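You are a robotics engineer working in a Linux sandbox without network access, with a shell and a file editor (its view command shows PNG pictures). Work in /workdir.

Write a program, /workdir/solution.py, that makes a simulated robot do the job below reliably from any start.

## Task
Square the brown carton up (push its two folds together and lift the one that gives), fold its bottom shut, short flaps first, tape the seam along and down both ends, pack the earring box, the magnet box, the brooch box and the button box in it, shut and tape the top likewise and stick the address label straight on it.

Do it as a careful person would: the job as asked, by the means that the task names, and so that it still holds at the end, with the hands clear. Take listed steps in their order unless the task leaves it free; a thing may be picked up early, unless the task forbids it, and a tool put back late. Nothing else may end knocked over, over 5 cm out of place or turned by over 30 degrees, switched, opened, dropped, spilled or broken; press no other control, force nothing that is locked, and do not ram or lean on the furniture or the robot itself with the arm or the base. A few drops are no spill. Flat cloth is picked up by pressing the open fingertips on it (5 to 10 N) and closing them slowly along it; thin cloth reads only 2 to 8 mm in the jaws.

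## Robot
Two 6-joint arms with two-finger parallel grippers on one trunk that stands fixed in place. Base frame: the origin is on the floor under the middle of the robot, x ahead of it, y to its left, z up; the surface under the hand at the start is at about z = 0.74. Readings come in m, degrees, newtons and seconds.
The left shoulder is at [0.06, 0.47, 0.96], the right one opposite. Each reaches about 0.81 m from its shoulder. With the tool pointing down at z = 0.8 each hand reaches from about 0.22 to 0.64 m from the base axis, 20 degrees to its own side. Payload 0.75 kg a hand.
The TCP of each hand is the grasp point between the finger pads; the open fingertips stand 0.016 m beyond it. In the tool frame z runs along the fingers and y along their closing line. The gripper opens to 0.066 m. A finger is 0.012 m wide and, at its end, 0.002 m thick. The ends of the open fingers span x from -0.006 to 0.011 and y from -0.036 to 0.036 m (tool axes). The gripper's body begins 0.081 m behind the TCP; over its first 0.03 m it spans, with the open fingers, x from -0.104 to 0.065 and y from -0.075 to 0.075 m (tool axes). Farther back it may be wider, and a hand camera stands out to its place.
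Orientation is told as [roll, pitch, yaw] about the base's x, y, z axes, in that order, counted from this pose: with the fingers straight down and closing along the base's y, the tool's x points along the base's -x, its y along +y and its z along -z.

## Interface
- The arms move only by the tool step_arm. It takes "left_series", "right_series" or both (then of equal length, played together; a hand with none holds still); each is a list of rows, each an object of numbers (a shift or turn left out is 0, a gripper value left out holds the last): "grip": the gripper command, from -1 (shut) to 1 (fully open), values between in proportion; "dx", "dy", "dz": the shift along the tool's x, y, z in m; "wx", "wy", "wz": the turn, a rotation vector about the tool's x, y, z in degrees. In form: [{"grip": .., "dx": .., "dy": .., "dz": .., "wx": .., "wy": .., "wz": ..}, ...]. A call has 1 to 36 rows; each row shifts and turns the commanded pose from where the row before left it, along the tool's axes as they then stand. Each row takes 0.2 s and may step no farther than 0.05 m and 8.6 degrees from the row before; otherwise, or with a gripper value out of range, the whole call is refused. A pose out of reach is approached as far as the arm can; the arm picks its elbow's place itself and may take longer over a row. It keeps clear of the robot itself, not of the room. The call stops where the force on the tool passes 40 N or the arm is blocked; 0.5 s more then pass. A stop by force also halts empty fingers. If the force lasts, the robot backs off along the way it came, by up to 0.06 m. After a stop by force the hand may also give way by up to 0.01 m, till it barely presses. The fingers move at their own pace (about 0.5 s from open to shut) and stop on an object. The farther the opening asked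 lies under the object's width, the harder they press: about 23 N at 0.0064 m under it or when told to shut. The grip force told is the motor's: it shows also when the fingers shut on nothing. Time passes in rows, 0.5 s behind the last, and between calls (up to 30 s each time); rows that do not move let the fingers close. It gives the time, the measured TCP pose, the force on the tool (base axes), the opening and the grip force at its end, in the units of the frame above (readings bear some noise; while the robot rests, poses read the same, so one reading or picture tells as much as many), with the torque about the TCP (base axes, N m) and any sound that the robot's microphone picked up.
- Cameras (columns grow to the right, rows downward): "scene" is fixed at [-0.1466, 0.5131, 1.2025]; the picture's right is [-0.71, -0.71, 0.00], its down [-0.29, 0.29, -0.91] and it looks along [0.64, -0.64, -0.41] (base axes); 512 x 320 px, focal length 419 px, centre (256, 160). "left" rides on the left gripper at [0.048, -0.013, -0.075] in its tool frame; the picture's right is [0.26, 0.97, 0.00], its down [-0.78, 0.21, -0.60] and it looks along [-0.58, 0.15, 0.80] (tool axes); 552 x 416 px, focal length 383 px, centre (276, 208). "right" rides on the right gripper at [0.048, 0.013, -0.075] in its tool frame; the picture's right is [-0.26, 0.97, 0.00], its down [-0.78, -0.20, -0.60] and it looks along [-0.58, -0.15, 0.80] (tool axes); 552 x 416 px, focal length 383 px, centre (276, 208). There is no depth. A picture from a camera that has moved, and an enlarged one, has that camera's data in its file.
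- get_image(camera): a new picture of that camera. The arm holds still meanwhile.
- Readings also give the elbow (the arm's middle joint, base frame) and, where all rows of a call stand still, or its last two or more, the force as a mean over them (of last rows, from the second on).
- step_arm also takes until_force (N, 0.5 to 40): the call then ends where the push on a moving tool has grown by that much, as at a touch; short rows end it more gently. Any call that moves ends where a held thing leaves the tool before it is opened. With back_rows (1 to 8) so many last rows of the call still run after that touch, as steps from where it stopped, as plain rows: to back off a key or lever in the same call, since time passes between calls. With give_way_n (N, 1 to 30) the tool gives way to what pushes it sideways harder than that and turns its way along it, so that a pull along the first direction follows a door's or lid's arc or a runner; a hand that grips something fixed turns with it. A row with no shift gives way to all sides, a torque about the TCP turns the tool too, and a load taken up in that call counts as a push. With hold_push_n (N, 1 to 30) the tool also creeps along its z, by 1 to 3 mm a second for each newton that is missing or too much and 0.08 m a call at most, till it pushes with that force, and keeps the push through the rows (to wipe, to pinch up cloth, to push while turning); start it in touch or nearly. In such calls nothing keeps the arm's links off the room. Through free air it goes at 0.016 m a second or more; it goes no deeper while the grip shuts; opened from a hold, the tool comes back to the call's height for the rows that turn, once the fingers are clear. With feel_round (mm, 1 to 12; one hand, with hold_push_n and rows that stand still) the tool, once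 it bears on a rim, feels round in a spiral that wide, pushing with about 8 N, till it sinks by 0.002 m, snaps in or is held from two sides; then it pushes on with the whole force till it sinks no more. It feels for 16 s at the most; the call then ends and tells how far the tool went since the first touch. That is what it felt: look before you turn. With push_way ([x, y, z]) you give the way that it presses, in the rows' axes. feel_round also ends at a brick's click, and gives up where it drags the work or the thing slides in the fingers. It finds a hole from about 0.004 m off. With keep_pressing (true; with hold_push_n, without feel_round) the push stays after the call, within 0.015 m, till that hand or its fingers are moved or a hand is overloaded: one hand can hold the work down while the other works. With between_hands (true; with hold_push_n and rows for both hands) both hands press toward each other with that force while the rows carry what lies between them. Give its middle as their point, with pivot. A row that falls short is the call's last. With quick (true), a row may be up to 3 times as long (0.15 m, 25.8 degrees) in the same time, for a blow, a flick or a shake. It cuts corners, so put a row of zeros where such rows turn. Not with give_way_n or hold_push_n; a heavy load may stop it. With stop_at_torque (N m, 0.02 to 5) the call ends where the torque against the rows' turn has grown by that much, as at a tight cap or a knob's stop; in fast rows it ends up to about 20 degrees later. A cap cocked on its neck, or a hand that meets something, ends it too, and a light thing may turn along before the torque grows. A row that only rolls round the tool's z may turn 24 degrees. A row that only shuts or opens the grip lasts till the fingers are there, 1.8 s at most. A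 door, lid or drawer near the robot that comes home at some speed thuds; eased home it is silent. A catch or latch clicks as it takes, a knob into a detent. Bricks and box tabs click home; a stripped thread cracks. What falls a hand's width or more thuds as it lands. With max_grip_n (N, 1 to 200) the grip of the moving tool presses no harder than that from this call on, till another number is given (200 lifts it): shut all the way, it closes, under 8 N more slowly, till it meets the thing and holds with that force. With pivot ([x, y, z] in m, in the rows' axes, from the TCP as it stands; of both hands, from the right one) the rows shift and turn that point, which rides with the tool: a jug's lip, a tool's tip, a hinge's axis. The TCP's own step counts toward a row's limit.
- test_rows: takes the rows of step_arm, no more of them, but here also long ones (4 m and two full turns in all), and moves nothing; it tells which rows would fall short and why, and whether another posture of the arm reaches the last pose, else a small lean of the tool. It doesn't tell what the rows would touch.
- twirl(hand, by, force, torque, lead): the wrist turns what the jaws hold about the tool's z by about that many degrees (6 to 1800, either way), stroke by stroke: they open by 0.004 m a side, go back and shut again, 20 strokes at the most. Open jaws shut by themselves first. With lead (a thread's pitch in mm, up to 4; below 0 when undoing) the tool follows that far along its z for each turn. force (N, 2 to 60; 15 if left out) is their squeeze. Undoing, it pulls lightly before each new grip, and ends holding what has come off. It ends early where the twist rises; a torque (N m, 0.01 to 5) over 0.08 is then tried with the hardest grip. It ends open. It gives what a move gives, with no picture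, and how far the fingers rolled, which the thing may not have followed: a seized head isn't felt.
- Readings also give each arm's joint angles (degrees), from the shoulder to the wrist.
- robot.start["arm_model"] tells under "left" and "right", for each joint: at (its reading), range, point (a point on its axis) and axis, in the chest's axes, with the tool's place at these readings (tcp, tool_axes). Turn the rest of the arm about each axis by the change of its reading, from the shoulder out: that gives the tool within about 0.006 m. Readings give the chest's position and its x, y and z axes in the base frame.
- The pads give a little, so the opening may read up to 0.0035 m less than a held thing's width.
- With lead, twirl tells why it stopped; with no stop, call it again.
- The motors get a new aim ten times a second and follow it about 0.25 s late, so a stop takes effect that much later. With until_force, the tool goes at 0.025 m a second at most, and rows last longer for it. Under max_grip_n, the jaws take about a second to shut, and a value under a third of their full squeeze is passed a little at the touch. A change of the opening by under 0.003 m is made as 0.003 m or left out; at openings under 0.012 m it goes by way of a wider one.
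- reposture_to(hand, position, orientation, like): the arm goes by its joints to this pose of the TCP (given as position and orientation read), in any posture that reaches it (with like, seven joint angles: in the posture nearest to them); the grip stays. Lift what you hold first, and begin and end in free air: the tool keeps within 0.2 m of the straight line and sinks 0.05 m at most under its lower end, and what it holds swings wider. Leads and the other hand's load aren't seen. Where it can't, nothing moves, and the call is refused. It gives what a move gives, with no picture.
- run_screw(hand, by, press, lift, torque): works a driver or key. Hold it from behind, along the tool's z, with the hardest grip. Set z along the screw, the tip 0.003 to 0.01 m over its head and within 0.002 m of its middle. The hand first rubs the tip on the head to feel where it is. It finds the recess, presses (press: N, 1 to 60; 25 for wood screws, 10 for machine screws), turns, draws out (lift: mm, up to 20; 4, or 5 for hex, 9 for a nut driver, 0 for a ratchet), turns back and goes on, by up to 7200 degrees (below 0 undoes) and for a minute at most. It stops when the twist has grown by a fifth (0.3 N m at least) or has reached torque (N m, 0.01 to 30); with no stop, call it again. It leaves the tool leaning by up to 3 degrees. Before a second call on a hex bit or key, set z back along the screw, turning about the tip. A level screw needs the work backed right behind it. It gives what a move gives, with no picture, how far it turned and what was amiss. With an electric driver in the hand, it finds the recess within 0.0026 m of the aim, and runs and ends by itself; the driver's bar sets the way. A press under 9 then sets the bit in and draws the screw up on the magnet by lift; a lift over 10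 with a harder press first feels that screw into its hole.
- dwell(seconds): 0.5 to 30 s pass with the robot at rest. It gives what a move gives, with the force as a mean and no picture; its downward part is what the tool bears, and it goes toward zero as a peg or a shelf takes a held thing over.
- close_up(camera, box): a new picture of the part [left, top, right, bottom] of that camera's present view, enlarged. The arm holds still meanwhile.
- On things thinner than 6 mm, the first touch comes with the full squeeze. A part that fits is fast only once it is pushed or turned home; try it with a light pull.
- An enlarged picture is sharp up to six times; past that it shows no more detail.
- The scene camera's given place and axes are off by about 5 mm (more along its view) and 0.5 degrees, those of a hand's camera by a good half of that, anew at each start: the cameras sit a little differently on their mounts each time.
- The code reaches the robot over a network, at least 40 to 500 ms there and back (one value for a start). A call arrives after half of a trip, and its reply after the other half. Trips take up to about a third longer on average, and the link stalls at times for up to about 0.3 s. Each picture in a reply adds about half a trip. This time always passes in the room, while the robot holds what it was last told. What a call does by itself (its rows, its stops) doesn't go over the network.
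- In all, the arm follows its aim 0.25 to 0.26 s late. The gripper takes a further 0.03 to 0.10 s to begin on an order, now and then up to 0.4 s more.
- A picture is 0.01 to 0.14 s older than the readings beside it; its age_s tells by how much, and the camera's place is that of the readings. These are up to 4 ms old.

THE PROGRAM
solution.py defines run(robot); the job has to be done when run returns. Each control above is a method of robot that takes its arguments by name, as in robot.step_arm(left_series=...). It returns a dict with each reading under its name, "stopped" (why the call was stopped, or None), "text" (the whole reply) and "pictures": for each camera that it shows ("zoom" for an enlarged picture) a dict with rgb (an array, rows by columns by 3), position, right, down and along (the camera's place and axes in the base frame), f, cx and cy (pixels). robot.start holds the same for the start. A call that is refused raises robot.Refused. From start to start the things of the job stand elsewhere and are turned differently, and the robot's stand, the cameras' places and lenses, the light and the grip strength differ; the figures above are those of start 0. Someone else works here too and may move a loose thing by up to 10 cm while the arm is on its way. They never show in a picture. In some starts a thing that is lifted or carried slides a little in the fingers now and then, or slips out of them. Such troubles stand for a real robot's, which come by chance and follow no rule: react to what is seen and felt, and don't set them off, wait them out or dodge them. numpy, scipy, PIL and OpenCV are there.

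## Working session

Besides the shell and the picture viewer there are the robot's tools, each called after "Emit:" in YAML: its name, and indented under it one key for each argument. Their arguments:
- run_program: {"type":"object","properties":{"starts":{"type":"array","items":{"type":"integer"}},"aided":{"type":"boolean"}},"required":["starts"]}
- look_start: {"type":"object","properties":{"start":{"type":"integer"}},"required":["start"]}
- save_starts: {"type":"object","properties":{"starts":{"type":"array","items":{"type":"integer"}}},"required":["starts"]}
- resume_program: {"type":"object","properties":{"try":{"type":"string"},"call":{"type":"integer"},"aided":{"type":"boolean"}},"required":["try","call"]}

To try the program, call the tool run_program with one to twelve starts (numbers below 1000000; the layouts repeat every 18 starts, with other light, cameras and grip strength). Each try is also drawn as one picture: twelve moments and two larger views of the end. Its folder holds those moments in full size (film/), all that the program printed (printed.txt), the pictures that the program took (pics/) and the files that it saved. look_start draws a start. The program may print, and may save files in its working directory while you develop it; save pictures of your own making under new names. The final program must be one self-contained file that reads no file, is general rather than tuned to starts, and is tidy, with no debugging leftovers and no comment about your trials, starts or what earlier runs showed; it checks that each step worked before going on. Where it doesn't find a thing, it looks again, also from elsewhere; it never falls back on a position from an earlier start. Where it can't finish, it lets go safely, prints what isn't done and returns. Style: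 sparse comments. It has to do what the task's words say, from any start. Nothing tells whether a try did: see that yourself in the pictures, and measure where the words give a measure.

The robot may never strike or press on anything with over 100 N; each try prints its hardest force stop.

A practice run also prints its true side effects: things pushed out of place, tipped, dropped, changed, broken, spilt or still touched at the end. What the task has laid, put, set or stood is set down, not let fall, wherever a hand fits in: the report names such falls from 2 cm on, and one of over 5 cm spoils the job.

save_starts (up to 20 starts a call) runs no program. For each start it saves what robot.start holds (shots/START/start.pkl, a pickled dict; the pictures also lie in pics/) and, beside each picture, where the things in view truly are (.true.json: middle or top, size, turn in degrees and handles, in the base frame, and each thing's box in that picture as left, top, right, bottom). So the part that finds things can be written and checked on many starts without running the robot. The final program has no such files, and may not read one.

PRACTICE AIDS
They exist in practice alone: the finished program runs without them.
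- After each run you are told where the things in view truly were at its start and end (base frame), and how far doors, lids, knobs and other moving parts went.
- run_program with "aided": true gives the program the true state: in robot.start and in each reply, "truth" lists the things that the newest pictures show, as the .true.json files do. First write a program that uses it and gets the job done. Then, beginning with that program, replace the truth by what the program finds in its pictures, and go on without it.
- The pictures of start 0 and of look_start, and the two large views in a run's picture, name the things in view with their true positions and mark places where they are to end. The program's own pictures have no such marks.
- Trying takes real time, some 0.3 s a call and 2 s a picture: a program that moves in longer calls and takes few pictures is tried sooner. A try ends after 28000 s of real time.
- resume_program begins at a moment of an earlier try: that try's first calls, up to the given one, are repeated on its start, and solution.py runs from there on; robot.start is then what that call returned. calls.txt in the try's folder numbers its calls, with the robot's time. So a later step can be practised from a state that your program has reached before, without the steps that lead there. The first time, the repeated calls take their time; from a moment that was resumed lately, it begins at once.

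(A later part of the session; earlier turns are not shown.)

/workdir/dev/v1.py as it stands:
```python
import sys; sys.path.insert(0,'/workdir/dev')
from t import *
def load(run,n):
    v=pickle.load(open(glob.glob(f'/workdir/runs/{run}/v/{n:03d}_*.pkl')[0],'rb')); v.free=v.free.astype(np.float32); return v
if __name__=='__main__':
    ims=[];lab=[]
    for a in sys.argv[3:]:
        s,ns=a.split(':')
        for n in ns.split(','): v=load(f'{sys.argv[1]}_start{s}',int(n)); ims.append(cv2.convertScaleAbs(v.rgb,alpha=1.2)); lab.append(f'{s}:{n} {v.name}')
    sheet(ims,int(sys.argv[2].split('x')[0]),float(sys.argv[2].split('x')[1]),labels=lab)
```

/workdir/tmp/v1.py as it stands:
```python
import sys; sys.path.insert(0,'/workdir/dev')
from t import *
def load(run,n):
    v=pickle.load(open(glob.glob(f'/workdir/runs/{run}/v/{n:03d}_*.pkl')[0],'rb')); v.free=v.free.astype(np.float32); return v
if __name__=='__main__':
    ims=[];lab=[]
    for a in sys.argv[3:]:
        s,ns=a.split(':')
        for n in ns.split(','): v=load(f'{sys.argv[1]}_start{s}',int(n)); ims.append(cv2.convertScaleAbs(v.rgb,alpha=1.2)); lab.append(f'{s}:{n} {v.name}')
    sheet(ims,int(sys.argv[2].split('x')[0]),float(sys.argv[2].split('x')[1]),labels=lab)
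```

```bash
cd /workdir && sed -n '462,474p' runs/090_start70/calls.txt | cut -c1-330; cat src/12_robot.py
```

```text
462 878.7 s step_arm
463 879.5 s step_arm
464 881.4 s step_arm
465 884.0 s step_arm
466 885.4 s step_arm
467 885.6 s get_image
468 888.9 s step_arm
469 904.9 s step_arm
470 908.9 s step_arm
471 909.0 s get_image
472 909.3 s close_up
473 909.6 s get_image
474 909.9 s close_up


# ---------------------------------------------------------------- the robot

class Arm:
    """Kinematics and shape of one arm, its calibration and the state of its command."""
    UPPER, FORE, HAND, CRANK = 0.3059, 0.3, 0.2, 11.31
    LOW = vec(-170, -100, 6, -170, -101, -171)
    HIGH = vec(170, 67, 174, 170, 122, 171)
    FRICTION, BINDING = vec(0.14, 0.38, 0.38, 0.14, 0.18, 0.19), vec(0, 1.05, 0, 0, 0, 0)
    SAG = vec(0, 2.05, 0.8, 7.0, 2.5, 0)
    GIVE = vec(0.3, 0.23, 0.23, 0.6, 0.4, 3.0)
    SWEEP = np.radians([0.6, 0.6, 0.45, 0.25, 0.3, 0.15])
    FINGER = np.array([[0.003, 0.002, 0.010, 0.007], [0.002, 0.005, -0.005, 0.011],
                       [-0.001, 0.009, -0.025, 0.016], [-0.005, 0.013, -0.05, 0.022]])
    PALM = np.array([[x, y, -0.081, 0.014] for x in (-0.019, 0.009) for y in np.linspace(-0.064, 0.064, 6)]
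                    + [[-0.082, 0, -0.115, 0.031], [-0.045, 0, -0.135, 0.022]])

    def __init__(self, name, model):
        self.name = name
        self.side = 1 if name == 'left' else -1
        self.shoulder = vec(*model['point'][1]) + vec(0, 0, 0.96)
        self.signs = vec(-self.side, 1, 1, -self.side, 1, -self.side)
        self.offset = np.zeros(6)
        self.mount = Pose(np.zeros(3))
        self.bias = np.zeros(6)
        self.drift = np.zeros(6)
        self.command = self.goal = self.q = self.read = self.read_q = self.force = self.camera = self.lens = None
        self.gap = 0.066
        self.load, self.held = None, np.zeros((0, 4))
        self.weight, self.centre_of_mass = 0.0, np.zeros(3)

    def chain(self, q):
        """Tool pose, joint axes and a point on each axis, for one posture or many."""
        q = np.transpose(q)
        R = spin(2, q[0])
        elbow = self.shoulder + self.UPPER * (R @ spin(1, q[1] + self.CRANK))[..., 2]
        fore = R @ spin(1, q[1] + q[2] - 90)
        wrist = elbow + self.FORE * fore[..., 0]
        rolled = fore @ spin(0, q[3])
        bent = rolled @ spin(1, q[4])
        tool = bent @ spin(0, q[5]) @ spin(1, 90)
        base = self.shoulder + 0 * elbow
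        directions = np.array([R[..., 2], R[..., 1], R[..., 1], fore[..., 0], rolled[..., 1], bent[..., 0]])
        return Pose(wrist + self.HAND * tool[..., 2], tool), directions, np.array([base, base, elbow, wrist, wrist, wrist])

    def forward(self, q):
        return self.chain(q)[0]

    def inverse(self, pose, near):
        w = pose.p - self.HAND * pose.R[:, 2] - self.shoulder
        a, b = self.UPPER, self.FORE
        d = np.clip(norm(w), 0.05, a + b - 1e-6)
        lift = np.degrees(np.arctan2(w[2], np.hypot(w[0], w[1])) + np.arccos((a * a + d * d - b * b) / (2 * a * d)))
        slope = lift - 180 + np.degrees(np.arccos((a * a + b * b - d * d) / (2 * a * b)))
        q = vec(heading(w), 90 - lift - self.CRANK, lift + self.CRANK - slope, 0, 0, 0)
        M = spin(1, slope) @ spin(2, -q[0]) @ pose.R @ spin(1, -90)
        wrist = np.degrees([np.arctan2(M[1, 0], -M[2, 0]), np.arccos(np.clip(M[0, 0], -1, 1)), np.arctan2(M[0, 1], M[0, 2])])
        options = [near[3:] + wrap(v - near[3:]) for v in (wrist, vec(wrist[0] + 180, -wrist[1], wrist[2] + 180))]
        q[3:] = min(options, key=lambda v: norm(v - near[3:]))
        return q

    def postures(self, pose):
        q = self.inverse(pose, vec(0, 0, 0, 0, 90, 0))
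        return [np.r_[q[:3], wrap(w)] for w in (q[3:], vec(q[3] + 180, -q[4], q[5] + 180))]

    def track(self, poses, q, step=0.025, twist=8.0):
        """Joint angles along straight lines through the poses, beginning at q."""
        qs = [q]
        for a, b in zip(poses, poses[1:]):
            shift, angle = a.apart(b)
            n = int(max(shift / step, angle / twist)) + 1
            for k in range(1, n + 1):
                qs.append(self.inverse(a.toward(b, k / n), qs[-1]))
        return np.array(qs)

    def margin(self, q):
        """Degrees left before a joint limit or the stretched elbow."""
        q = np.atleast_2d(q)
        r = q - self.offset
        return float(min((r - self.LOW).min(), (self.HIGH - r).min(), q[:, 2].min() - self.CRANK - 12))

    def bend(self, q):
        """Degrees from the straight wrist, near which rows can't be followed."""
        return np.abs(q[..., 4] - self.offset[4])

    def hand(self, gap=None):
        """Rows of centre and radius in the tool's frame: 17 for wrist and palm, then the fingers and, with no gap given, their load."""
        finger = self.FINGER + [0, (self.gap if gap is None else gap) / 2, 0, 0]
        return np.vstack([[[0, 0, -0.16, 0.034], [0, 0, -0.122, 0.034], [0.049, -0.013 * self.side, -0.088, 0.021]],
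                          self.PALM, finger, finger * [1, -1, 1, 1], self.held[:None if gap is None else 0]])

    def body(self, q, gap=None):
        """Centres and radii of spheres that cover the arm: 10 for the links, then the hand."""
        (tool, _, joints), hand = self.chain(q), self.hand(gap)
        centres = np.concatenate([np.linspace(joints[1], joints[2], 7, axis=-2)[..., 3:, :],
                                  np.linspace(joints[2], joints[3], 7, axis=-2)[..., 1:, :],
                                  tool.p[..., None, :] + hand[:, :3] @ np.swapaxes(tool.R, -1, -2)], -2)
        return centres, np.r_[[0.042] * 4, [0.036] * 6, hand[:, 3]]

    def uprightness(self, qs):
        """How far the top of the held thing points up, from -1 to 1."""
        return self.forward(qs).R[:, 2] @ self.load[1].pose.R[:, 2] if self.load else np.ones(len(qs))

    def hulls(self, q):
        """Convex pieces of the arm, for masking pictures."""
        tool = self.forward(q)
        for s in (1, -1):
            yield tool @ np.array([[x, s * (self.gap / 2 + y), 0.0175 - d] for d in np.linspace(0, 0.09, 19)
                                   for x in (-0.0045 - 0.42 * d, 0.0105 + 0.17 * d) for y in (-0.0012, 0.004 + 0.42 * d)])
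        ball = Rotation.create_group('O').apply(unit([1, 2, 3])) * 1.3
        centres, radii = self.body(q)
        for group in (np.s_[:4], np.s_[3:10], np.s_[9:12], np.s_[13:25], np.s_[25:27], np.s_[11:13]):
            yield (centres[group, None] + radii[group, None, None] * ball).reshape(-1, 3)

    def bearing(self, pose, force, at=None):
        """The aim with which the soft joints, standing at pose, push with that force."""
        q = self.inverse(pose, self.q)
        tool, directions, points = self.chain(q)
        torque = (directions * np.cross((pose.p if at is None else at) - points, force)).sum(1)
        return pose @ tool.inv @ self.forward(q + self.GIVE * torque)

    def motor_aim(self, q, drift):
        """The pose to command so that the sagging, sticking joints arrive at q."""
        tool, directions, points = self.chain(q)
        lever = lambda j, p: np.cross(p - points[j], -Z) @ directions[j]
        hand = tool.p - 0.11 * tool.R[:, 2]
        load = vec(0, 0.4 * lever(1, points[2]) + 0.6 * lever(1, points[3]), 0.4 * lever(2, points[3]), 0, 0, 0)
        load += [0.7 * lever(j, hand) for j in range(6)]
        carried = self.weight * vec(*[lever(j, tool @ self.centre_of_mass) for j in range(6)])
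        friction = self.FRICTION + self.BINDING * np.abs(load + 0.11 * carried)
        return self.forward(q - self.offset - self.SAG * load - self.GIVE * carried + friction * drift + self.bias)

    def take(self, reading):
        self.read = Pose(reading[self.name + '_position'], rpy(*reading[self.name + '_orientation']))
        near = np.delete(reading[self.name + '_joint angles'], 2) * self.signs
        self.read_q = self.inverse(self.read, near)
        self.gap = reading[self.name + '_finger_gap']
        self.force = vec(*reading[self.name + '_force'])

    @property
    def now(self):
        return self.forward(self.read_q + self.offset)

    def rebase(self):
        self.q = self.read_q + self.offset
        self.goal = self.forward(self.q)

    def true_camera(self, pose, read_q):
        return self.forward(read_q + self.offset) @ self.forward(read_q).inv @ pose @ self.mount


class Rig:
    """Both arms and the cameras, in calibrated coordinates."""

    def __init__(self, robot):
        self.robot, self.rips = robot, 0
        self.arms = {h: Arm(h, robot.start['arm_model'][h]) for h in HANDS}
        self.left, self.right = self.arms['left'], self.arms['right']
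        self.scene = Camera(robot.start['pictures']['scene'])
        self.take(robot.start)
        for arm in self.arms.values():
            arm.rebase()
            arm.command = arm.read
            arm.camera = Camera(robot.start['pictures'][arm.name])
            arm.lens = arm.read.inv @ arm.camera.pose

    def take(self, reading):
        self.reading = reading
        for arm in self.arms.values():
            arm.take(reading)

    def call(self, name, **arguments):
        reply = getattr(self.robot, name)(**arguments)
        if 'left_position' in reply:
            self.take(reply)
        self.rips += ' rip' in reply['text']
        return reply

    def look(self, name, box=None):
        if box is None:
            view = Camera(self.call('get_image', camera=name)['pictures'][name])
        else:
            view = Camera(self.call('close_up', camera=name, box=[int(b) for b in box])['pictures']['zoom'])
        view.name, view.told = name, view.pose
        if name == 'scene':
            view.pose = self.scene.pose
        else:
            arm = self.arms[name]
            view.read_q = arm.read_q
            view.pose = arm.true_camera(view.told, view.read_q)
        for arm in self.arms.values():
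            for k, hull in enumerate(arm.hulls(arm.read_q + arm.offset)):
                if k < 2 or arm.name != name:
                    view.hide(hull)
        return view

    def reposture(self, hand, q):
        """Goes by the joints, which also pins the commanded pose down."""
        arm = self.arms[hand]
        arm.drift = np.sign(q - arm.q)
        aim = arm.motor_aim(q, arm.drift)
        angles = Rotation.from_matrix(aim.R @ DOWN).as_euler('xyz', degrees=True)
        self.call('reposture_to', hand=hand, position=aim.p.tolist(), orientation=angles.tolist(),
                  like=np.insert((q - arm.offset) * arm.signs, 2, 0).tolist())
        arm.command, arm.q, arm.goal = aim, q.copy(), arm.forward(q)

    def move(self, left=None, right=None, step=0.03, twist=7.0, **options):
        """Straight lines through the given poses."""
        ways = {h: w if isinstance(w, list) else [w] for h, w in zip(HANDS, (left, right)) if w is not None}
        tracks = {h: [] for h in ways}
        at = {h: self.arms[h].goal for h in ways}
        q = {h: self.arms[h].q for h in ways}
        for leg in zip(*ways.values()):
            spans = np.array([at[h].apart(to) for h, to in zip(ways, leg)]).max(0)
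            n = max(1, int(np.ceil(max(spans[0] / step, spans[1] / twist) - 1e-6)))
            for h, to in zip(ways, leg):
                for k in range(1, n + 1):
                    q[h] = self.arms[h].inverse(at[h].toward(to, k / n), q[h])
                    tracks[h].append(q[h])
                at[h] = to
        self.play(tracks, **options)

    def swing(self, left=None, right=None, pace=6.5, **options):
        """Straight lines in joint space to the given joint angles."""
        ends = {h: q for h, q in zip(HANDS, (left, right)) if q is not None}
        n = max(1, int(np.ceil(max(np.abs(q - self.arms[h].q).max() for h, q in ends.items()) / pace)))
        self.play({h: list(np.linspace(self.arms[h].q, q, n + 1)[1:]) for h, q in ends.items()}, **options)

    def play(self, tracks, grip=None, rest=0, **options):
        grips = grip if isinstance(grip, dict) else {h: grip for h in tracks}
        steps = {}
        for h, track in tracks.items():
            arm = self.arms[h]
            q, drift, steps[h] = arm.q, arm.drift, []
            for to in track + track[-1:] * rest:
                if arm.margin(to) < min(-2.0, arm.margin(q) - 0.01):
                    raise Trouble(f'a place is out of reach of the {h} arm')
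                drift = np.clip(drift + (to - q) / 0.12, -1, 1)
                steps[h].append((to, drift, arm.motor_aim(to, drift)))
                q = to
        rows = {h: [] for h in tracks}
        last = {h: self.arms[h].command for h in tracks}
        for group in zip(*steps.values()):
            spans = np.array([last[h].apart(s[2]) for h, s in zip(tracks, group)]).max(0)
            n = max(1, int(np.ceil(max(spans[0] / 0.048, spans[1] / 8.4))))
            for h, (q, drift, aim) in zip(tracks, group):
                rows[h] += [(q, drift, last[h].toward(aim, k / n)) for k in range(1, n + 1)]
                last[h] = aim
        for first in range(0, len(next(iter(rows.values()))), 36):
            series = {}
            for h in tracks:
                arm, series[h + '_series'] = self.arms[h], []
                for q, drift, aim in rows[h][first:first + 36]:
                    d = arm.command.inv @ aim
                    row = dict(zip(('dx', 'dy', 'dz', 'wx', 'wy', 'wz'), np.r_[d.p, rotvec(d.R)].tolist()))
                    if grips.get(h) is not None:
                        row['grip'] = float(grips[h])
                    series[h + '_series'].append(row)
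                    arm.command, arm.q, arm.drift = aim, q, drift
                arm.goal = arm.forward(arm.q)
            reply = self.call('step_arm', **series, **options)
            short = 'out of reach' in reply['text']
            if short or reply['stopped']:
                for h in tracks:
                    arm = self.arms[h]
                    arm.command = arm.read
                    arm.rebase()
                    if short:
                        with suppress(self.robot.Refused):
                            self.reposture(h, arm.q)
                raise (Trouble if reply['stopped'] else Strayed)('a move stopped short: ' + (reply['stopped'] or 'out of reach'))

    def grip(self, hand, gap, rest=1, **options):
        value = np.clip(gap / 0.033 - 1, -1, 1)
        self.play({hand: [self.arms[hand].q]}, grip=value, rest=rest, **options)
        return self.arms[hand].gap

    def settle(self, *hands, within=0.0015, tries=3):
        """Takes up what the joints still lack of the goal; for free air."""
        for _ in range(tries):
            late = [h for h in hands if self.arms[h].now.apart(self.arms[h].goal)[0] > within
                    or self.arms[h].now.apart(self.arms[h].goal)[1] > within * 500]
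            if not late:
                break
            for h in late:
                arm = self.arms[h]
                error = np.clip(arm.q - arm.read_q - arm.offset, -2, 2)
                back = (error * arm.drift < 0) & (np.abs(error) > 0.15)
                arm.bias = np.clip(arm.bias + np.where(error * arm.drift > 0, 0.9, 0.6 * back) * error, -3, 3)
                arm.drift = np.where(back | (error * arm.drift > 0), np.sign(error), arm.drift)
            self.play({h: [self.arms[h].q] for h in late})
```

```bash
cd /workdir && cat dev/h.py | head -150
```

```text
import os; os.environ['OMP_NUM_THREADS'] = os.environ['OPENBLAS_NUM_THREADS'] = '1'
import re, sys, os, pickle, json, time, builtins, subprocess
sys.dont_write_bytecode = True
import glob, types
m = types.ModuleType('m'); sys.modules['m'] = m
_src = ''.join(open(f).read() for f in sorted(glob.glob('/workdir/src/*.py')))
import linecache; linecache.cache['m.py'] = (len(_src), None, _src.splitlines(True), 'm.py')
exec(compile(_src, 'm.py', 'exec'), m.__dict__)
from m import *
from scipy.optimize import least_squares
cv2.setNumThreads(1); np.set_printoptions(precision=4, suppress=True, linewidth=200)
INRUN = '/runs/' in os.getcwd()
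_log = open('log.txt', 'w') if INRUN else None
def print(*a, **k): builtins.print(*a, **k, file=_log, flush=True)
m.print = print
_call = Rig.call
def call(s, name, **k):
    r = _call(s, name, **k); s.n = getattr(s, 'n', 0) + 1; note(s, r)
    if INRUN and name == 'step_arm' and not r.get('stopped'):
        with open('lag.txt', 'a') as f:
            for h, a in s.arms.items():
                if h + '_series' in k: f.write(' '.join(map(str, np.round(np.r_[s.n, a.side, a.inverse(a.command, a.read_q), a.read_q, a.force, r[h + '_torque'], a.drift, a.weight], 3))) + '\n')
    if r.get('stopped'): print('   STOP', s.n, r['stopped'][:150])
    extra = [l for l in r['text'].split('\n') if not l.startswith(('clock', 'left_', 'right_', 'left joints', 'right joints', 'chest', 'stops so far', 'taken', 'stopped')) and 'times; it has' not in l]
    if extra: print('   TEXT', s.n, extra)
    return r
Rig.call = call
_look = Rig.look
def look(s, name, box=None):
    v = _look(s, name, box); v.truth = {k: t for k, t in s.truth.items() if t['n'] == s.n}; v.n = s.n
    if INRUN:
        os.makedirs('v', exist_ok=True); w = copy.copy(v); w.free = w.free.astype(np.float16); pickle.dump(w, open(f'v/{s.n:03d}_{name}.pkl', 'wb'))
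    return v
Rig.look = look
def note(s, r):
    if not hasattr(s, 'truth'): s.truth = {}
    for t in r.get('truth') or []: s.truth[t['name'].replace('brown carton ', '')] = dict(t, n=getattr(s, 'n', 0))
def show(s, *hs):
    for h in hs or HANDS:
        a = s.arms[h]; T = a.now
        print(f"#{s.n} {h[0]} {np.round(T.p, 3)} err {np.round((T.p - a.goal.p) * 1000, 1)} {np.round(rotvec(T.R @ a.goal.R.T), 1)} F {np.round(a.force)} gap {a.gap} q {np.round(a.read_q).astype(int)}")
def state(s, tag=''):
    T = s.truth; c = T.get('brown carton')
    out = f"   {tag}#{s.n} carton {c['centre']} yaw {c['yaw']} tilt {c['tilt']}{'' if c['n'] == s.n else ' OLD'} " if c else f'   {tag}'
    for n, t in sorted(T.items(), key=lambda kv: kv[0].split()[1:] + kv[0].split()[:1]):
        if 'now' in t and t['n'] == s.n: out += ''.join(w[0] for w in n.split()[:2]) + f"={t['now']:.0f} "
    print(out)
def zoom_at(s, p, half):
    c = s.scene; u, v = c.project(p); r = c.f * half / ((p - c.pose.p) @ c.pose.R[:, 2])
    return s.look('scene', [max(0, u - 1.6 * r), max(0, v - r), min(512, u + 1.6 * r), min(320, v + r)])
class Stub: pass
Top = getattr(m, 'Job', None) or getattr(m, 'Seer', None) or Mover
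def mark(s, name, **extra):
    rb = s.robot; s.robot = Stub(); s.robot.start = getattr(s, 'start0', None)
    s.extra = dict(getattr(s, 'extra', {}), **extra)
    pickle.dump(s, open(f'/workdir/ck/{name}.pkl', 'wb')); s.robot = rb
    print('MARK', name, 'call', s.n, os.path.basename(os.getcwd()))
def begin(robot, name=None):
    if name:
        s = pickle.load(open(name if '/' in name else f'/workdir/ck/{name}.pkl', 'rb')); s.robot = robot; s.__class__ = Top
        if robot is None: s.robot = Stub()
        s.robot.start = s.start0
        if robot is None: s.robot.Refused = KeyError
        s.__dict__ = dict(steadied=False, unrolling=False, failures=0, stacks={1: 0.0, -1: 0.0}) | s.__dict__
        for a in s.arms.values(): a.__dict__ = dict(Arm(a.name, s.start0['arm_model'][a.name]).__dict__, **a.__dict__)
        for a in s.arms.values():
            a.camera = Camera(s.start0['pictures'][a.name]); a.lens = Pose(s.start0[a.name + '_position'], rpy(*s.start0[a.name + '_orientation'])).inv @ a.camera.pose
        for t in getattr(s, 'things', {}).values():
            if isinstance(t, Carton) and not hasattr(t, 'taped'): t.taped = frozenset()
        s.things = {**getattr(s, 'things', {}), **fixtures(s)}
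        for t in s.things.values(): t.outlines = {}
        for k in BOXES:
            if k in s.things and not isinstance(s.things[k], Box): s.things[k] = Box(k, s.things[k].pose)
        if 'feeder' in s.things and not isinstance(s.things['feeder'], Feeder): s.things['feeder'] = Feeder(s.things['feeder'].pose)
        s.__dict__.setdefault('rips', 0)
        if 'gun' in s.things: s.things['gun'].parts = GUN; s.things['gun'].__class__ = Gun
        for a in s.arms.values():
            if a.load and a.load[0] == 'gun': a.load[1].parts = GUN; a.load[1].outlines = {}; a.load[1].__class__ = Gun
    else:
        s = Top(robot); s.n = 0; s.start0 = robot.start; s.extra = {}; note(s, robot.start)
    return s
def fresh():
    st = pickle.load(open('/workdir/shots/0/start.pkl', 'rb')); rb = Stub(); rb.start = st
    s = Top(rb); s.start0 = st; s.n = 0; s.extra = {}; s.truth = {}
    return s
def last(k=1): return subprocess.getoutput(f'/workdir/dev/L {k}')
def views(run=None):
    run = run or last()
    if '/' not in run: run = '/workdir/runs/' + run
    V = {int(os.path.basename(f).split('_')[0]): pickle.load(open(f, 'rb')) for f in sorted(glob.glob(run + '/v/*.pkl'))}
    for v in V.values():
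        v.free = v.free.astype(np.float32) if hasattr(v, 'free') else np.where(v.clear, 9, 0).astype(np.float32)
    return dict(sorted(V.items()))
def sheet(ims, cols=3, scale=1.0, out='/workdir/tmp/m.png', labels=None):
    from PIL import Image, ImageDraw
    L = []
    for i, a in enumerate(ims):
        lab = labels[i] if labels else ''
        if hasattr(a, 'rgb'): lab = lab or f'{getattr(a, "n", "")} {getattr(a, "name", "")}'; a = a.rgb
        im = Image.fromarray(a).convert('RGB'); im = im.resize((int(im.width * scale), int(im.height * scale)), Image.LANCZOS)
        ImageDraw.Draw(im).text((3, 3), lab, fill=(255, 255, 0)); L.append(im)
    w = max(i.width for i in L); rows = [L[i:i + cols] for i in range(0, len(L), cols)]; hs = [max(i.height for i in r) for r in rows]
    W = Image.new('RGB', (w * min(cols, len(L)), sum(hs)))
    for j, r in enumerate(rows):
        for i, im in enumerate(r): W.paste(im, (i * w, sum(hs[:j])))
    W.save(out)
def up(v, k):
    w = Stub(); w.rgb = cv2.resize(cv2.convertScaleAbs(v.rgb, alpha=1.25), None, fx=k, fy=k, interpolation=cv2.INTER_CUBIC); w.v = v; w.k = k; w.n = getattr(v, 'n', ''); w.name = getattr(v, 'name', '')
    return w
def line(w, P, col=(255, 0, 0), closed=False):
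    P = np.asarray(P)
    if (((P - w.v.pose.p) @ w.v.pose.R[:, 2]) < 0.005).any(): return
    uv = (w.v.project(P) + 0.5) * w.k - 0.5
    cv2.polylines(w.rgb, [np.round(np.clip(uv, -9000, 9000) * 16).astype(np.int32)], closed, col, 1, cv2.LINE_AA, 4)
def cuboid(w, T, lo, hi, col=(255, 0, 0)):
    for z in (lo[2], hi[2]): line(w, T @ np.array([[lo[0], lo[1], z], [hi[0], lo[1], z], [hi[0], hi[1], z], [lo[0], hi[1], z]]), col, True)
    for x in (lo[0], hi[0]):
        for y in (lo[1], hi[1]): line(w, T @ np.array([[x, y, lo[2]], [x, y, hi[2]]]), col)
def tpose(t): return Pose(t['centre'], turn(Z * t['yaw']))
def cam_mount(g, hand):
    a0 = Pose(g.start0[hand + '_position'], rpy(*g.start0[hand + '_orientation']))
    return a0.inv @ Camera(g.start0['pictures'][hand]).pose @ g.arms[hand].mount
def shot(g, hand, p, half):
    a = g.arms[hand]; v = Camera(g.start0['pictures'][hand]); v.pose = a.now @ cam_mount(g, hand)
    c = v.project(p); r = v.f * half / norm(p - v.pose.p)
    return g.look(hand, [max(0, c[0] - 1.33 * r), max(0, c[1] - r), min(552, c[0] + 1.33 * r), min(416, c[1] + r)])
def gaze(g, hand, R, at, dist):
    """tool pose with axes R whose camera sees `at` between the fingertips"""
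    M = cam_mount(g, hand); d = unit(vec(-0.012, 0, 0.016) - M.p)
    return Pose(at - R @ (M.p + d * dist), R)
def rect(v, T, z, x0, x1, y0, y1, res=0.0005, grid=0.02):
    xs = np.arange(x0, x1, res); ys = np.arange(y1, y0, -res)
    P = np.stack([*np.meshgrid(xs, ys), np.full((len(ys), len(xs)), z)], -1)
    uv = v.project(T @ P).astype(np.float32)
    im = cv2.remap(cv2.convertScaleAbs(v.rgb, alpha=1.25), uv[..., 0], uv[..., 1], cv2.INTER_LINEAR)
    if grid:
        for x in np.arange(np.ceil(x0 / grid), x1 / grid) * grid:
            c = int(round((x - x0) / res)); im[::3, min(c, im.shape[1] - 1)] = (0, 255, 255); cv2.putText(im, f'{x*1000:.0f}', (c + 1, 9), 0, 0.3, (255, 255, 0))
        for y in np.arange(np.ceil(y0 / grid), y1 / grid) * grid:
            c = int(round((y1 - y) / res)); im[min(c, im.shape[0] - 1), ::3] = (0, 255, 255); cv2.putText(im, f'{y*1000:.0f}', (0, c - 1), 0, 0.3, (255, 255, 0))
    return im
DRY = bool(os.environ.get('DRY'))
if DRY:
    _play = Rig.play
    def play(s, tracks, **k):
        for h, t in tracks.items():
            a = s.arms[h]; Q = np.array([a.q] + t); mg = [a.margin(q) for q in Q]; i = int(np.argmin(mg))
            jump = np.abs(np.diff(Q, axis=0)).max()
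            flag = mg[i] < 3 or jump > 14 or np.abs(Q[:, 4]).min() < 8
            if flag or os.environ['DRY'] == '2': builtins.print(f"#{s.n + 1} {h[0]} n={len(t)} end {np.round(Q[-1]).astype(int)} margin {mg[i]:.0f} at {np.round(Q[i]).astype(int)} jump {jump:.0f} q5min {np.abs(Q[:, 4]).min():.0f} {'<<<' if flag else ''}")
```

```bash
cd /workdir && awk '$1>=466 && $1<=470' runs/090_start70/lag.txt | cut -c1-200; ls runs/090_start70; python3 dev/v1.py 090 3x0.9 70:467,471,472,473,491,492
```

```text
466.0 1.0 -40.018 19.754 117.786 -152.268 -46.74 58.459 -40.149 21.986 118.431 -152.511 -46.213 58.44 -0.5 1.5 -8.1 -0.19 -0.17 -0.13 1.0 -1.0 -0.826 -1.0 -1.0 1.0 0.0
468.0 -1.0 35.769 -32.598 130.172 -15.155 60.791 39.343 35.558 -31.628 130.396 -14.953 60.769 39.154 7.0 3.6 4.1 -0.08 0.31 -0.1 1.0 -1.0 1.0 -1.0 -1.0 1.0 0.0
469.0 1.0 -44.298 31.601 88.326 -64.676 45.613 117.335 -43.202 29.307 88.667 -66.848 44.541 117.461 -1.0 6.6 17.1 0.14 0.01 0.38 0.749 1.0 -1.0 1.0 1.0 -1.0 0.0
470.0 1.0 -48.471 54.869 28.679 -19.406 111.15 125.044 -48.423 54.674 30.505 -19.255 110.16 125.187 -8.8 9.8 -2.1 -0.15 0.0 0.08 -1.0 1.0 -1.0 1.0 1.0 1.0 0.0
calls.txt
film
film.png
lag.txt
log.txt
pics
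printed.txt
solution.py
v
```

View /workdir/tmp/m.png

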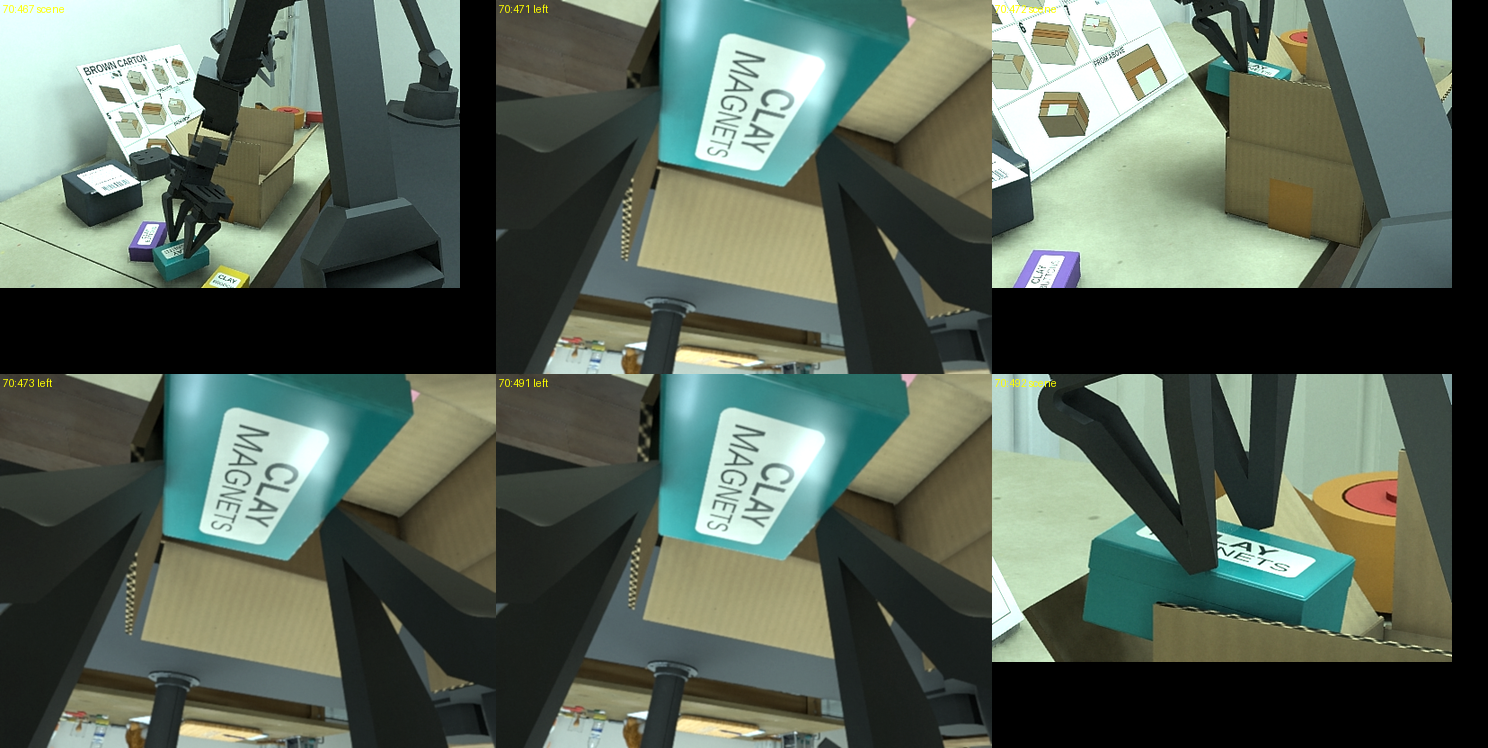

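```bash
cd /workdir && sed -n '150,230p' dev/h.py; cat dev/dry; cat dev/all
```

```text
            if flag or os.environ['DRY'] == '2': builtins.print(f"#{s.n + 1} {h[0]} n={len(t)} end {np.round(Q[-1]).astype(int)} margin {mg[i]:.0f} at {np.round(Q[i]).astype(int)} jump {jump:.0f} q5min {np.abs(Q[:, 4]).min():.0f} {'<<<' if flag else ''}")
        return _play(s, tracks, **k)
    Rig.play = play
    def call(s, name, **k):
        s.n += 1; s.rips += 1
        for a in s.arms.values(): a.read_q = a.q - a.offset; a.read = a.forward(a.read_q)
        return dict(s.reading, stopped=None, text='', pictures={n: s.start0['pictures'][k.get('camera', 'scene')] for n in ('left', 'right', 'scene', 'zoom')})
    Rig.call = call
    _rep = Rig.reposture
    def mark(s, name, **k):
        if 'LAYOUT' in os.environ: pickle.dump(s, open(f"/workdir/ck/dry_{name.rsplit('_', 1)[0]}_{os.environ['LAYOUT']}.pkl", 'wb'))
    def show(*a): pass
    def state(*a): pass
def why(g, hand, poses, gap=None, touch=(), instead=None, beside=()):
    a = g.arms[hand]; out = []
    for q in a.postures(poses[0]):
        qs = a.track(poses, q); c, r = a.body(qs, each(gap, hand)); worst = []
        for name, t in {**g.things, **(instead or {})}.items():
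            if not t: continue
            d = Solid(t.blocks()).distance(c.reshape(-1, 3)).reshape(len(c), -1) - r
            if name in touch: d = d[:, :27]
            worst.append((round(d.min() * 1000), name, int(d.min(0).argmin()), f'{d.min(1).argmin()}/{len(qs)}'))
        o = g.arms[HANDS[1 - HANDS.index(hand)]]
        for k, oq in enumerate(beside): d = between((c, r), o.body(oq)) - 0.01; worst.append((round(d.min() * 1000), 'arm', int(d.min(0).argmin()), k))
        k = int(np.argmin([a.margin(x) for x in qs]))
        out.append(f'm {a.margin(qs):.0f} {np.round(qs[k]).astype(int)} q5 {np.abs(qs[:, 4]).min():.0f} {min(worst)}')
    return ' | '.join(out)
def short(o): return re.sub(r'<bound method Job.(\w+) of [^>]*>>', r'\1', short_(o))
def short_(o): return re.sub(r'np.(?:float|int)64\(([^)]*)\)', r'\1', re.sub(r'(\.\d{3})\d+', r'\1', str(o)))
_enter = Mover.enter
def enter_(s, way, options, what, gap=None, touch=(), instead=None, beside=(), **k):
    t0 = time.process_time(); keep = Mover.choose; got = []
    def choose(*a, **kk):
        r = keep(*a, **kk); Mover.choose = keep
        if r:
            sc = {h[0]: (round(s.arms[h].margin(qs)), round(1000 * Room(s, h, touch, instead, beside).clearance(qs, each(gap, h)).min())) for h, qs in r[1].items()}
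            print(f'#{s.n} {what}:', short(r[0]), str(sc).replace("'", ''), f'{time.process_time() - t0:.0f}s')
        else:
            shown = 0
            for o in sorted(options, key=lambda o: o[0]):
                w = way(*o[1:])
                if w and shown < 3:
                    shown += 1
                    for h, p in w.items(): print('  WHY', what, short(o), h, why(s, h, p, gap, touch, instead, beside))
        return r
    Mover.choose = choose
    return _enter(s, way, options, what, gap, touch, instead, beside, **k)
Mover.enter = enter_
_path = Room.path
def path_(s, a, b, margin, u, n, *more):
    r = _path(s, a, b, margin, u, n, *more); c = s.clearance(np.array([a, b])) * 1000
    if (r is None and u) or (r and c.min() < -6): print(f'   path {s.arm.name} {margin} {"FAILED" if r is None else len(r)} ends {c.round()}')
    return r
Room.path = path_
#!/bin/bash
cd /workdir/tmp; DRY=${1:-1} python3 -B -c "
import runpy; runpy.run_path('/workdir/solution.py')['run'](None); print('dry ok')" 2>&1 | tail -${2:-25} | cut -c1-220
#!/usr/bin/env python3
# all [-v] layouts... : dry run of the whole job
import sys, os; os.environ['DRY']='1'; os.environ['OMP_NUM_THREADS']='1'; os.environ['OPENBLAS_NUM_THREADS']='1'; sys.path.insert(0,'/workdir/dev')
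from t import *
import io, contextlib, traceback
from multiprocessing import Pool
a=sys.argv[1:]; last_='label'
first_='clear'
if a and a[0][0].isalpha(): last_=a.pop(0)
if a and a[0][0].isalpha(): first_,last_=last_,a.pop(0)
def one(n):
    out=io.StringIO(); t0=time.time()
    with contextlib.redirect_stdout(out):
        os.environ['LAYOUT']=str(n)+'f'*('FAULT' in os.environ); g=begin(None,f'see_{n}'); names=NAMES
        if first_!='clear':
            ck=f'dry_{names[names.index(first_)-1]}_{n}'
            if not os.path.exists(f'/workdir/ck/{ck}.pkl'): return f'{n}: no checkpoint'
            g=begin(None,ck)
        try:
            if 'FAULT' in os.environ:
                rng=np.random.default_rng(int(os.environ['FAULT'])*100+n); at=sorted(rng.integers(g.n+3,400,size=3).tolist()); play=Rig.play
                def faulty(s,tracks,**k):
                    if at and s.n>=at[0]:
                        at.pop(0); cut=int(rng.integers(1,len(next(iter(tracks.values())))+1)); play(s,{h:t[:cut] for h,t in tracks.items()},**k)
                        for h in tracks:
                            if s.arms[h].load and s.arms[h].load[0] in BOXES and rng.random()<0.3: s.arms[h].gap=0.0; builtins.print('SLIP')
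                        raise Trouble('injected')
                    return play(s,tracks,**k)
                Rig.play=faulty
                try: whole(g,first_)
                finally: Rig.play=play
                L=out.getvalue().split('\n'); T=[l[8:70]+' @'+L[i+1][9:].replace(' > move > play','').replace(' > travel','').replace(' > enter','')[:60] for i,l in enumerate(L) if l.startswith('TROUBLE') and 'injected' not in l]
                end='ok' if 'UNDONE []' in out.getvalue() and not T else ('done' if 'UNDONE []' in out.getvalue() else 'UNDONE')+''.join('\n    '+t for t in T[:3])
            else: steps(g,first_,last_); end='ok'
        except Trouble as e: end=str(e)
        except Exception: end=traceback.format_exc().strip().split('\n')[-1][:120]; builtins.print(traceback.format_exc())
    s=out.getvalue(); open(f'/workdir/tmp/dry_{n}.txt','w').write(s)
    L=s.split('\n'); step=[l for l in L if l.startswith('==')][-1]
    return f'{n}: {step} {end} ({time.time()-t0:.0f}s)'+''.join('\n     '+l[:210] for l in [l for l in L if 'WHY' in l][-int(os.environ.get('W',1)):] if end!='ok')
with Pool(2) as p:
    for r in p.imap(one,[int(x) for x in a] or range(18)): builtins.print(r,flush=True)
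```

```bash
cd /workdir && cat src/13_things.py | sed -n '1,167p;186,260p'
```

```text
# ---------------------------------------------------------------- the things

def flat(x, y, yaw, z=TABLE):
    return Pose((x, y, z), spin(2, yaw))


class Thing:
    """A rigid thing made of cuboids, each given as the arguments of a Block; one with a face is to be seen from that side only."""
    face = None

    def __init__(self, pose, parts):
        self.pose, self.parts, self.angles, self.outlines = pose, parts, np.zeros(0), {}

    def blocks(self):
        return [Block(self.pose, *part) for part in self.parts]

    def corner_points(self):
        return np.vstack([b.pose @ (CUBE * b.half) for b in self.blocks()])

    def outline(self):
        """Points all over the thing; twins of the same shape share them."""
        shape = self.angles.round().tobytes()
        if shape not in self.outlines:
            self.outlines[shape] = self.pose.inv @ np.vstack([b.points(0.035) for b in self.blocks()])
        return self.pose @ self.outlines[shape]

    def at(self, pose):
        twin = copy.copy(self)
        twin.pose, twin.angles = pose, self.angles.copy()
        return twin

    def changed(self, step, frame=None):
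        """The twin that is shifted, turned and bent by the step, about its middle or in the given frame."""
        frame = frame or Pose(self.middle.p)
        twin = self.at(self.pose.about(frame.p, frame.R @ step[3:6]) + frame.R @ step[:3])
        twin.angles += step[6:]
        return twin

    def faces(self, eye):
        return self.face is None or unit(eye - self.middle.p) @ self.face > 0.3

    def tumbles(self):
        """The thing tipped over onto its other sides."""
        return []

    def on(self, height):
        return self.at(self.pose + Z * (height - self.corner_points()[:, 2].min()))

    @property
    def play(self):
        """How far each angle may be from what is expected."""
        return self.angles

    @property
    def middle(self):
        return self.pose

    @property
    def yaw(self):
        return heading(self.pose.R[:, 0])


class Group(Thing):
    """Its parts are whole things."""

    def blocks(self):
        return [b for thing in self.parts for b in thing.at(self.pose @ thing.pose).blocks()]


class Carton(Thing):
    """The frame has x along the long walls and z toward the bottom; flap angles count inward from straight on."""
    LONG, WIDE, BOARD, FLAP = 0.21, 0.15, 0.0035, 0.076
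    HINGE = 0.048, 0.044
    END, SIDE, LID = LONG / 2 + BOARD, WIDE / 2 + BOARD, HINGE[0] + BOARD

    def __init__(self, pose, shear=2.0):
        super().__init__(pose, None)
        self.angles, self.taped = np.r_[shear, np.zeros(8)], frozenset()

    @property
    def play(self):
        ends = [0.1 if roll in self.taped or self.shear < 8 else 25 if roll == self.roll else 2.5 for roll in (0, -180)]
        return np.r_[12 if self.roll == 90 else 2.5, np.repeat(ends, 4)]

    @staticmethod
    def bent_by(angle):
        """Which blocks move with the angle of that index."""
        return [3 * ((angle - 1) % 4) + 1 + (angle > 4)] if angle else list(range(3, 12))

    @property
    def shear(self):
        return self.angles[0]

    @property
    def roll(self):
        return int(wrap(90 * round(heading(self.pose.R[2, [2, 1]]) / 90)))

    @property
    def upper_index(self):
        """Where the angles of the upper flaps are kept, long and short by turns."""
        return np.arange(4) + (1 if self.pose.R[2, 2] > 0 else 5)

    @property
    def upper(self):
        return self.angles[self.upper_index]

    def long_flap(self, side):
        """The angle of the upper long flap on that side of the lid's frame."""
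        return self.upper[1 + side * int(np.sign(self.pose.R[2, 2]))]

    @property
    def middle(self):
        return Pose(self.pose @ self.corners().mean(0), self.pose.R)

    @property
    def lid(self):
        """Frame on the upper face as it is when shut, x along the seam."""
        return Pose(self.middle.p + self.LID * Z, spin(2, self.yaw))

    def folded(self, first, angle):
        twin = self.at(self.pose)
        twin.angles[self.upper_index[first::2]] = angle
        return twin

    @property
    def ground(self):
        """Frame on the table under the wall that the carton lies on at first."""
        return flat(*self.pose.p[:2], self.yaw)

    def laid(self, ground):
        return self.at(ground @ self.ground.inv @ self.pose)

    def sheared(self, angle):
        twin = self.at(self.pose)
        twin.angles[0] = angle
        return twin

    def resting(self, x, y, yaw, roll):
        twin = self.at(Pose(0 * Z, spin(2, yaw) @ spin(0, roll)))
        return twin.at(twin.pose + (vec(x, y, 0) - twin.middle.p)).on(TABLE)

    def tumbles(self):
        return [self.resting(*self.middle.p[:2], self.yaw, self.roll + tip) for tip in (90, -90) if self.shear > 70]

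    def corners(self):
        """Hinge lines counter-clockwise; the first wall is the one that lay on the table."""
        a, b = vec(-self.LONG, -self.WIDE, 0) / 2, vec(self.LONG, -self.WIDE, 0) / 2
        rise = self.WIDE * spin(2, self.shear)[:, 0]
        return np.array([a, b, b + rise, a + rise])

    def blocks(self):
        blocks, corners = [], self.corners()
        for k in range(4):
            a, b = corners[[k, (k + 1) % 4]]
            wall = self.pose @ Pose((a + b) / 2, spin(2, heading(b - a)))
            half, high = norm(b - a) / 2, self.HINGE[k % 2]
            blocks.append(Block(wall, (-half, -self.BOARD, -high), (half, 0, high), 'brown'))
            for end, angle in zip((1, -1), self.angles[1 + k::4]):
                blocks.append(Block(wall @ Pose(end * high * Z, spin(0, -end * angle)),
                                    (self.BOARD - half, -self.BOARD, 0), (half - self.BOARD, 0, end * self.FLAP), 'brown'))
        return blocks


BOXES = {'earring box': (0.052, 0.052, 0.026), 'magnet box': (0.075, 0.05, 0.03),
         'brooch box': (0.062, 0.05, 0.024), 'button box': (0.08, 0.045, 0.028)}

class Box(Thing):
    """The frame lies in the face it stands on, x along that face's longer side."""

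    def __init__(self, name, pose, size=None):
        self.name, self.size = name, vec(*size or BOXES[name])
        super().__init__(pose, [(self.size * (-0.5, -0.5, 0), self.size * (0.5, 0.5, 1), name)])

    def tumbles(self):
        a, b, c = BOXES[self.name]
        return [Box(self.name, self.pose, size) for size in ((a, b, c), (a, c, b), (b, c, a))]


class Feeder(Thing):
    """The label lies loose on it and juts out toward -y; the angles tell how the label is turned, and shifted in mm."""
    play = np.full(3, 0.1)

    def __init__(self, pose):
        super().__init__(pose, None)
        self.angles = np.zeros(3)

    @property
    def label(self):
        turned, x, y = self.angles
        return self.pose @ Pose((x / 1000, y / 1000 - 0.026, 0.0755), spin(2, 90 + turned)) @ Pose(-0.0575 * X)

    def blocks(self):
        return [Block(self.pose, (-0.059, -0.05, 0), (0.059, 0.058, 0.074), 'slate'),
                Block(self.label, (0, -0.038, -0.0005), (0.115, 0.038, 0.0005), 'paper')]


class Label(Thing):
    """The frame lies in the middle of the edge that is pinched, x along the label, which droops by its one angle."""
    LONG, WIDE = 0.114, 0.076

    def __init__(self, pose, droop=0.0):
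        super().__init__(pose, None)
        self.angles = vec(droop)

    def joints(self):
        frames = [self.pose]
        for share in (0.68, 0.26, 0.06, 0):
            frames.append(frames[-1] @ Pose(X * self.LONG / 4, spin(1, share * self.angles[0])))
        return frames

    def blocks(self):
        return [Block(frame, (0, -self.WIDE / 2, 0), (self.LONG / 4, self.WIDE / 2, 0.0003), 'white') for frame in self.joints()[:4]]

    @property
    def play(self):
        return vec(7 if self.angles[0] > 3 else 0.1)

    @property
    def middle(self):
        return self.joints()[2]

    @property
    def face(self):
        return self.middle.R[:, 2]


def leaflet(foot):
    return Thing(foot @ Pose(0 * Z, spin(1, 30)), [((0, -0.21, 0), (0.004, 0.21, 0.308))])


def fixtures(rig):
    origin = Pose(0 * Z)
    robot = [((-0.4, -0.7, 0), (0.186, 0.7, 0.84)), ((-0.6, -0.3, 0), (-0.05, 0.3, 1.8))]
    robot += [(arm.shoulder - (0.2, half, 0.2), arm.shoulder + (ahead, half, top))
              for arm in rig.arms.values() for ahead, half, top in ((0.06, 0.07, 0.04), (0.115, 0.115, -0.045))]
    beyond = [((0.8, -1, 0), (1.0, 1, 1.6)), ((0.24, 0.38, 0), (1.0, 1, 0.815)), ((0.58, 0.48, 0), (1.0, 1, 1.05))]
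    return {'table': Thing(origin, [((0.19, -1, 0), (1.0, 1, TABLE))]), 'robot': Thing(origin, robot),
            'beyond': Thing(origin, beyond)}
```

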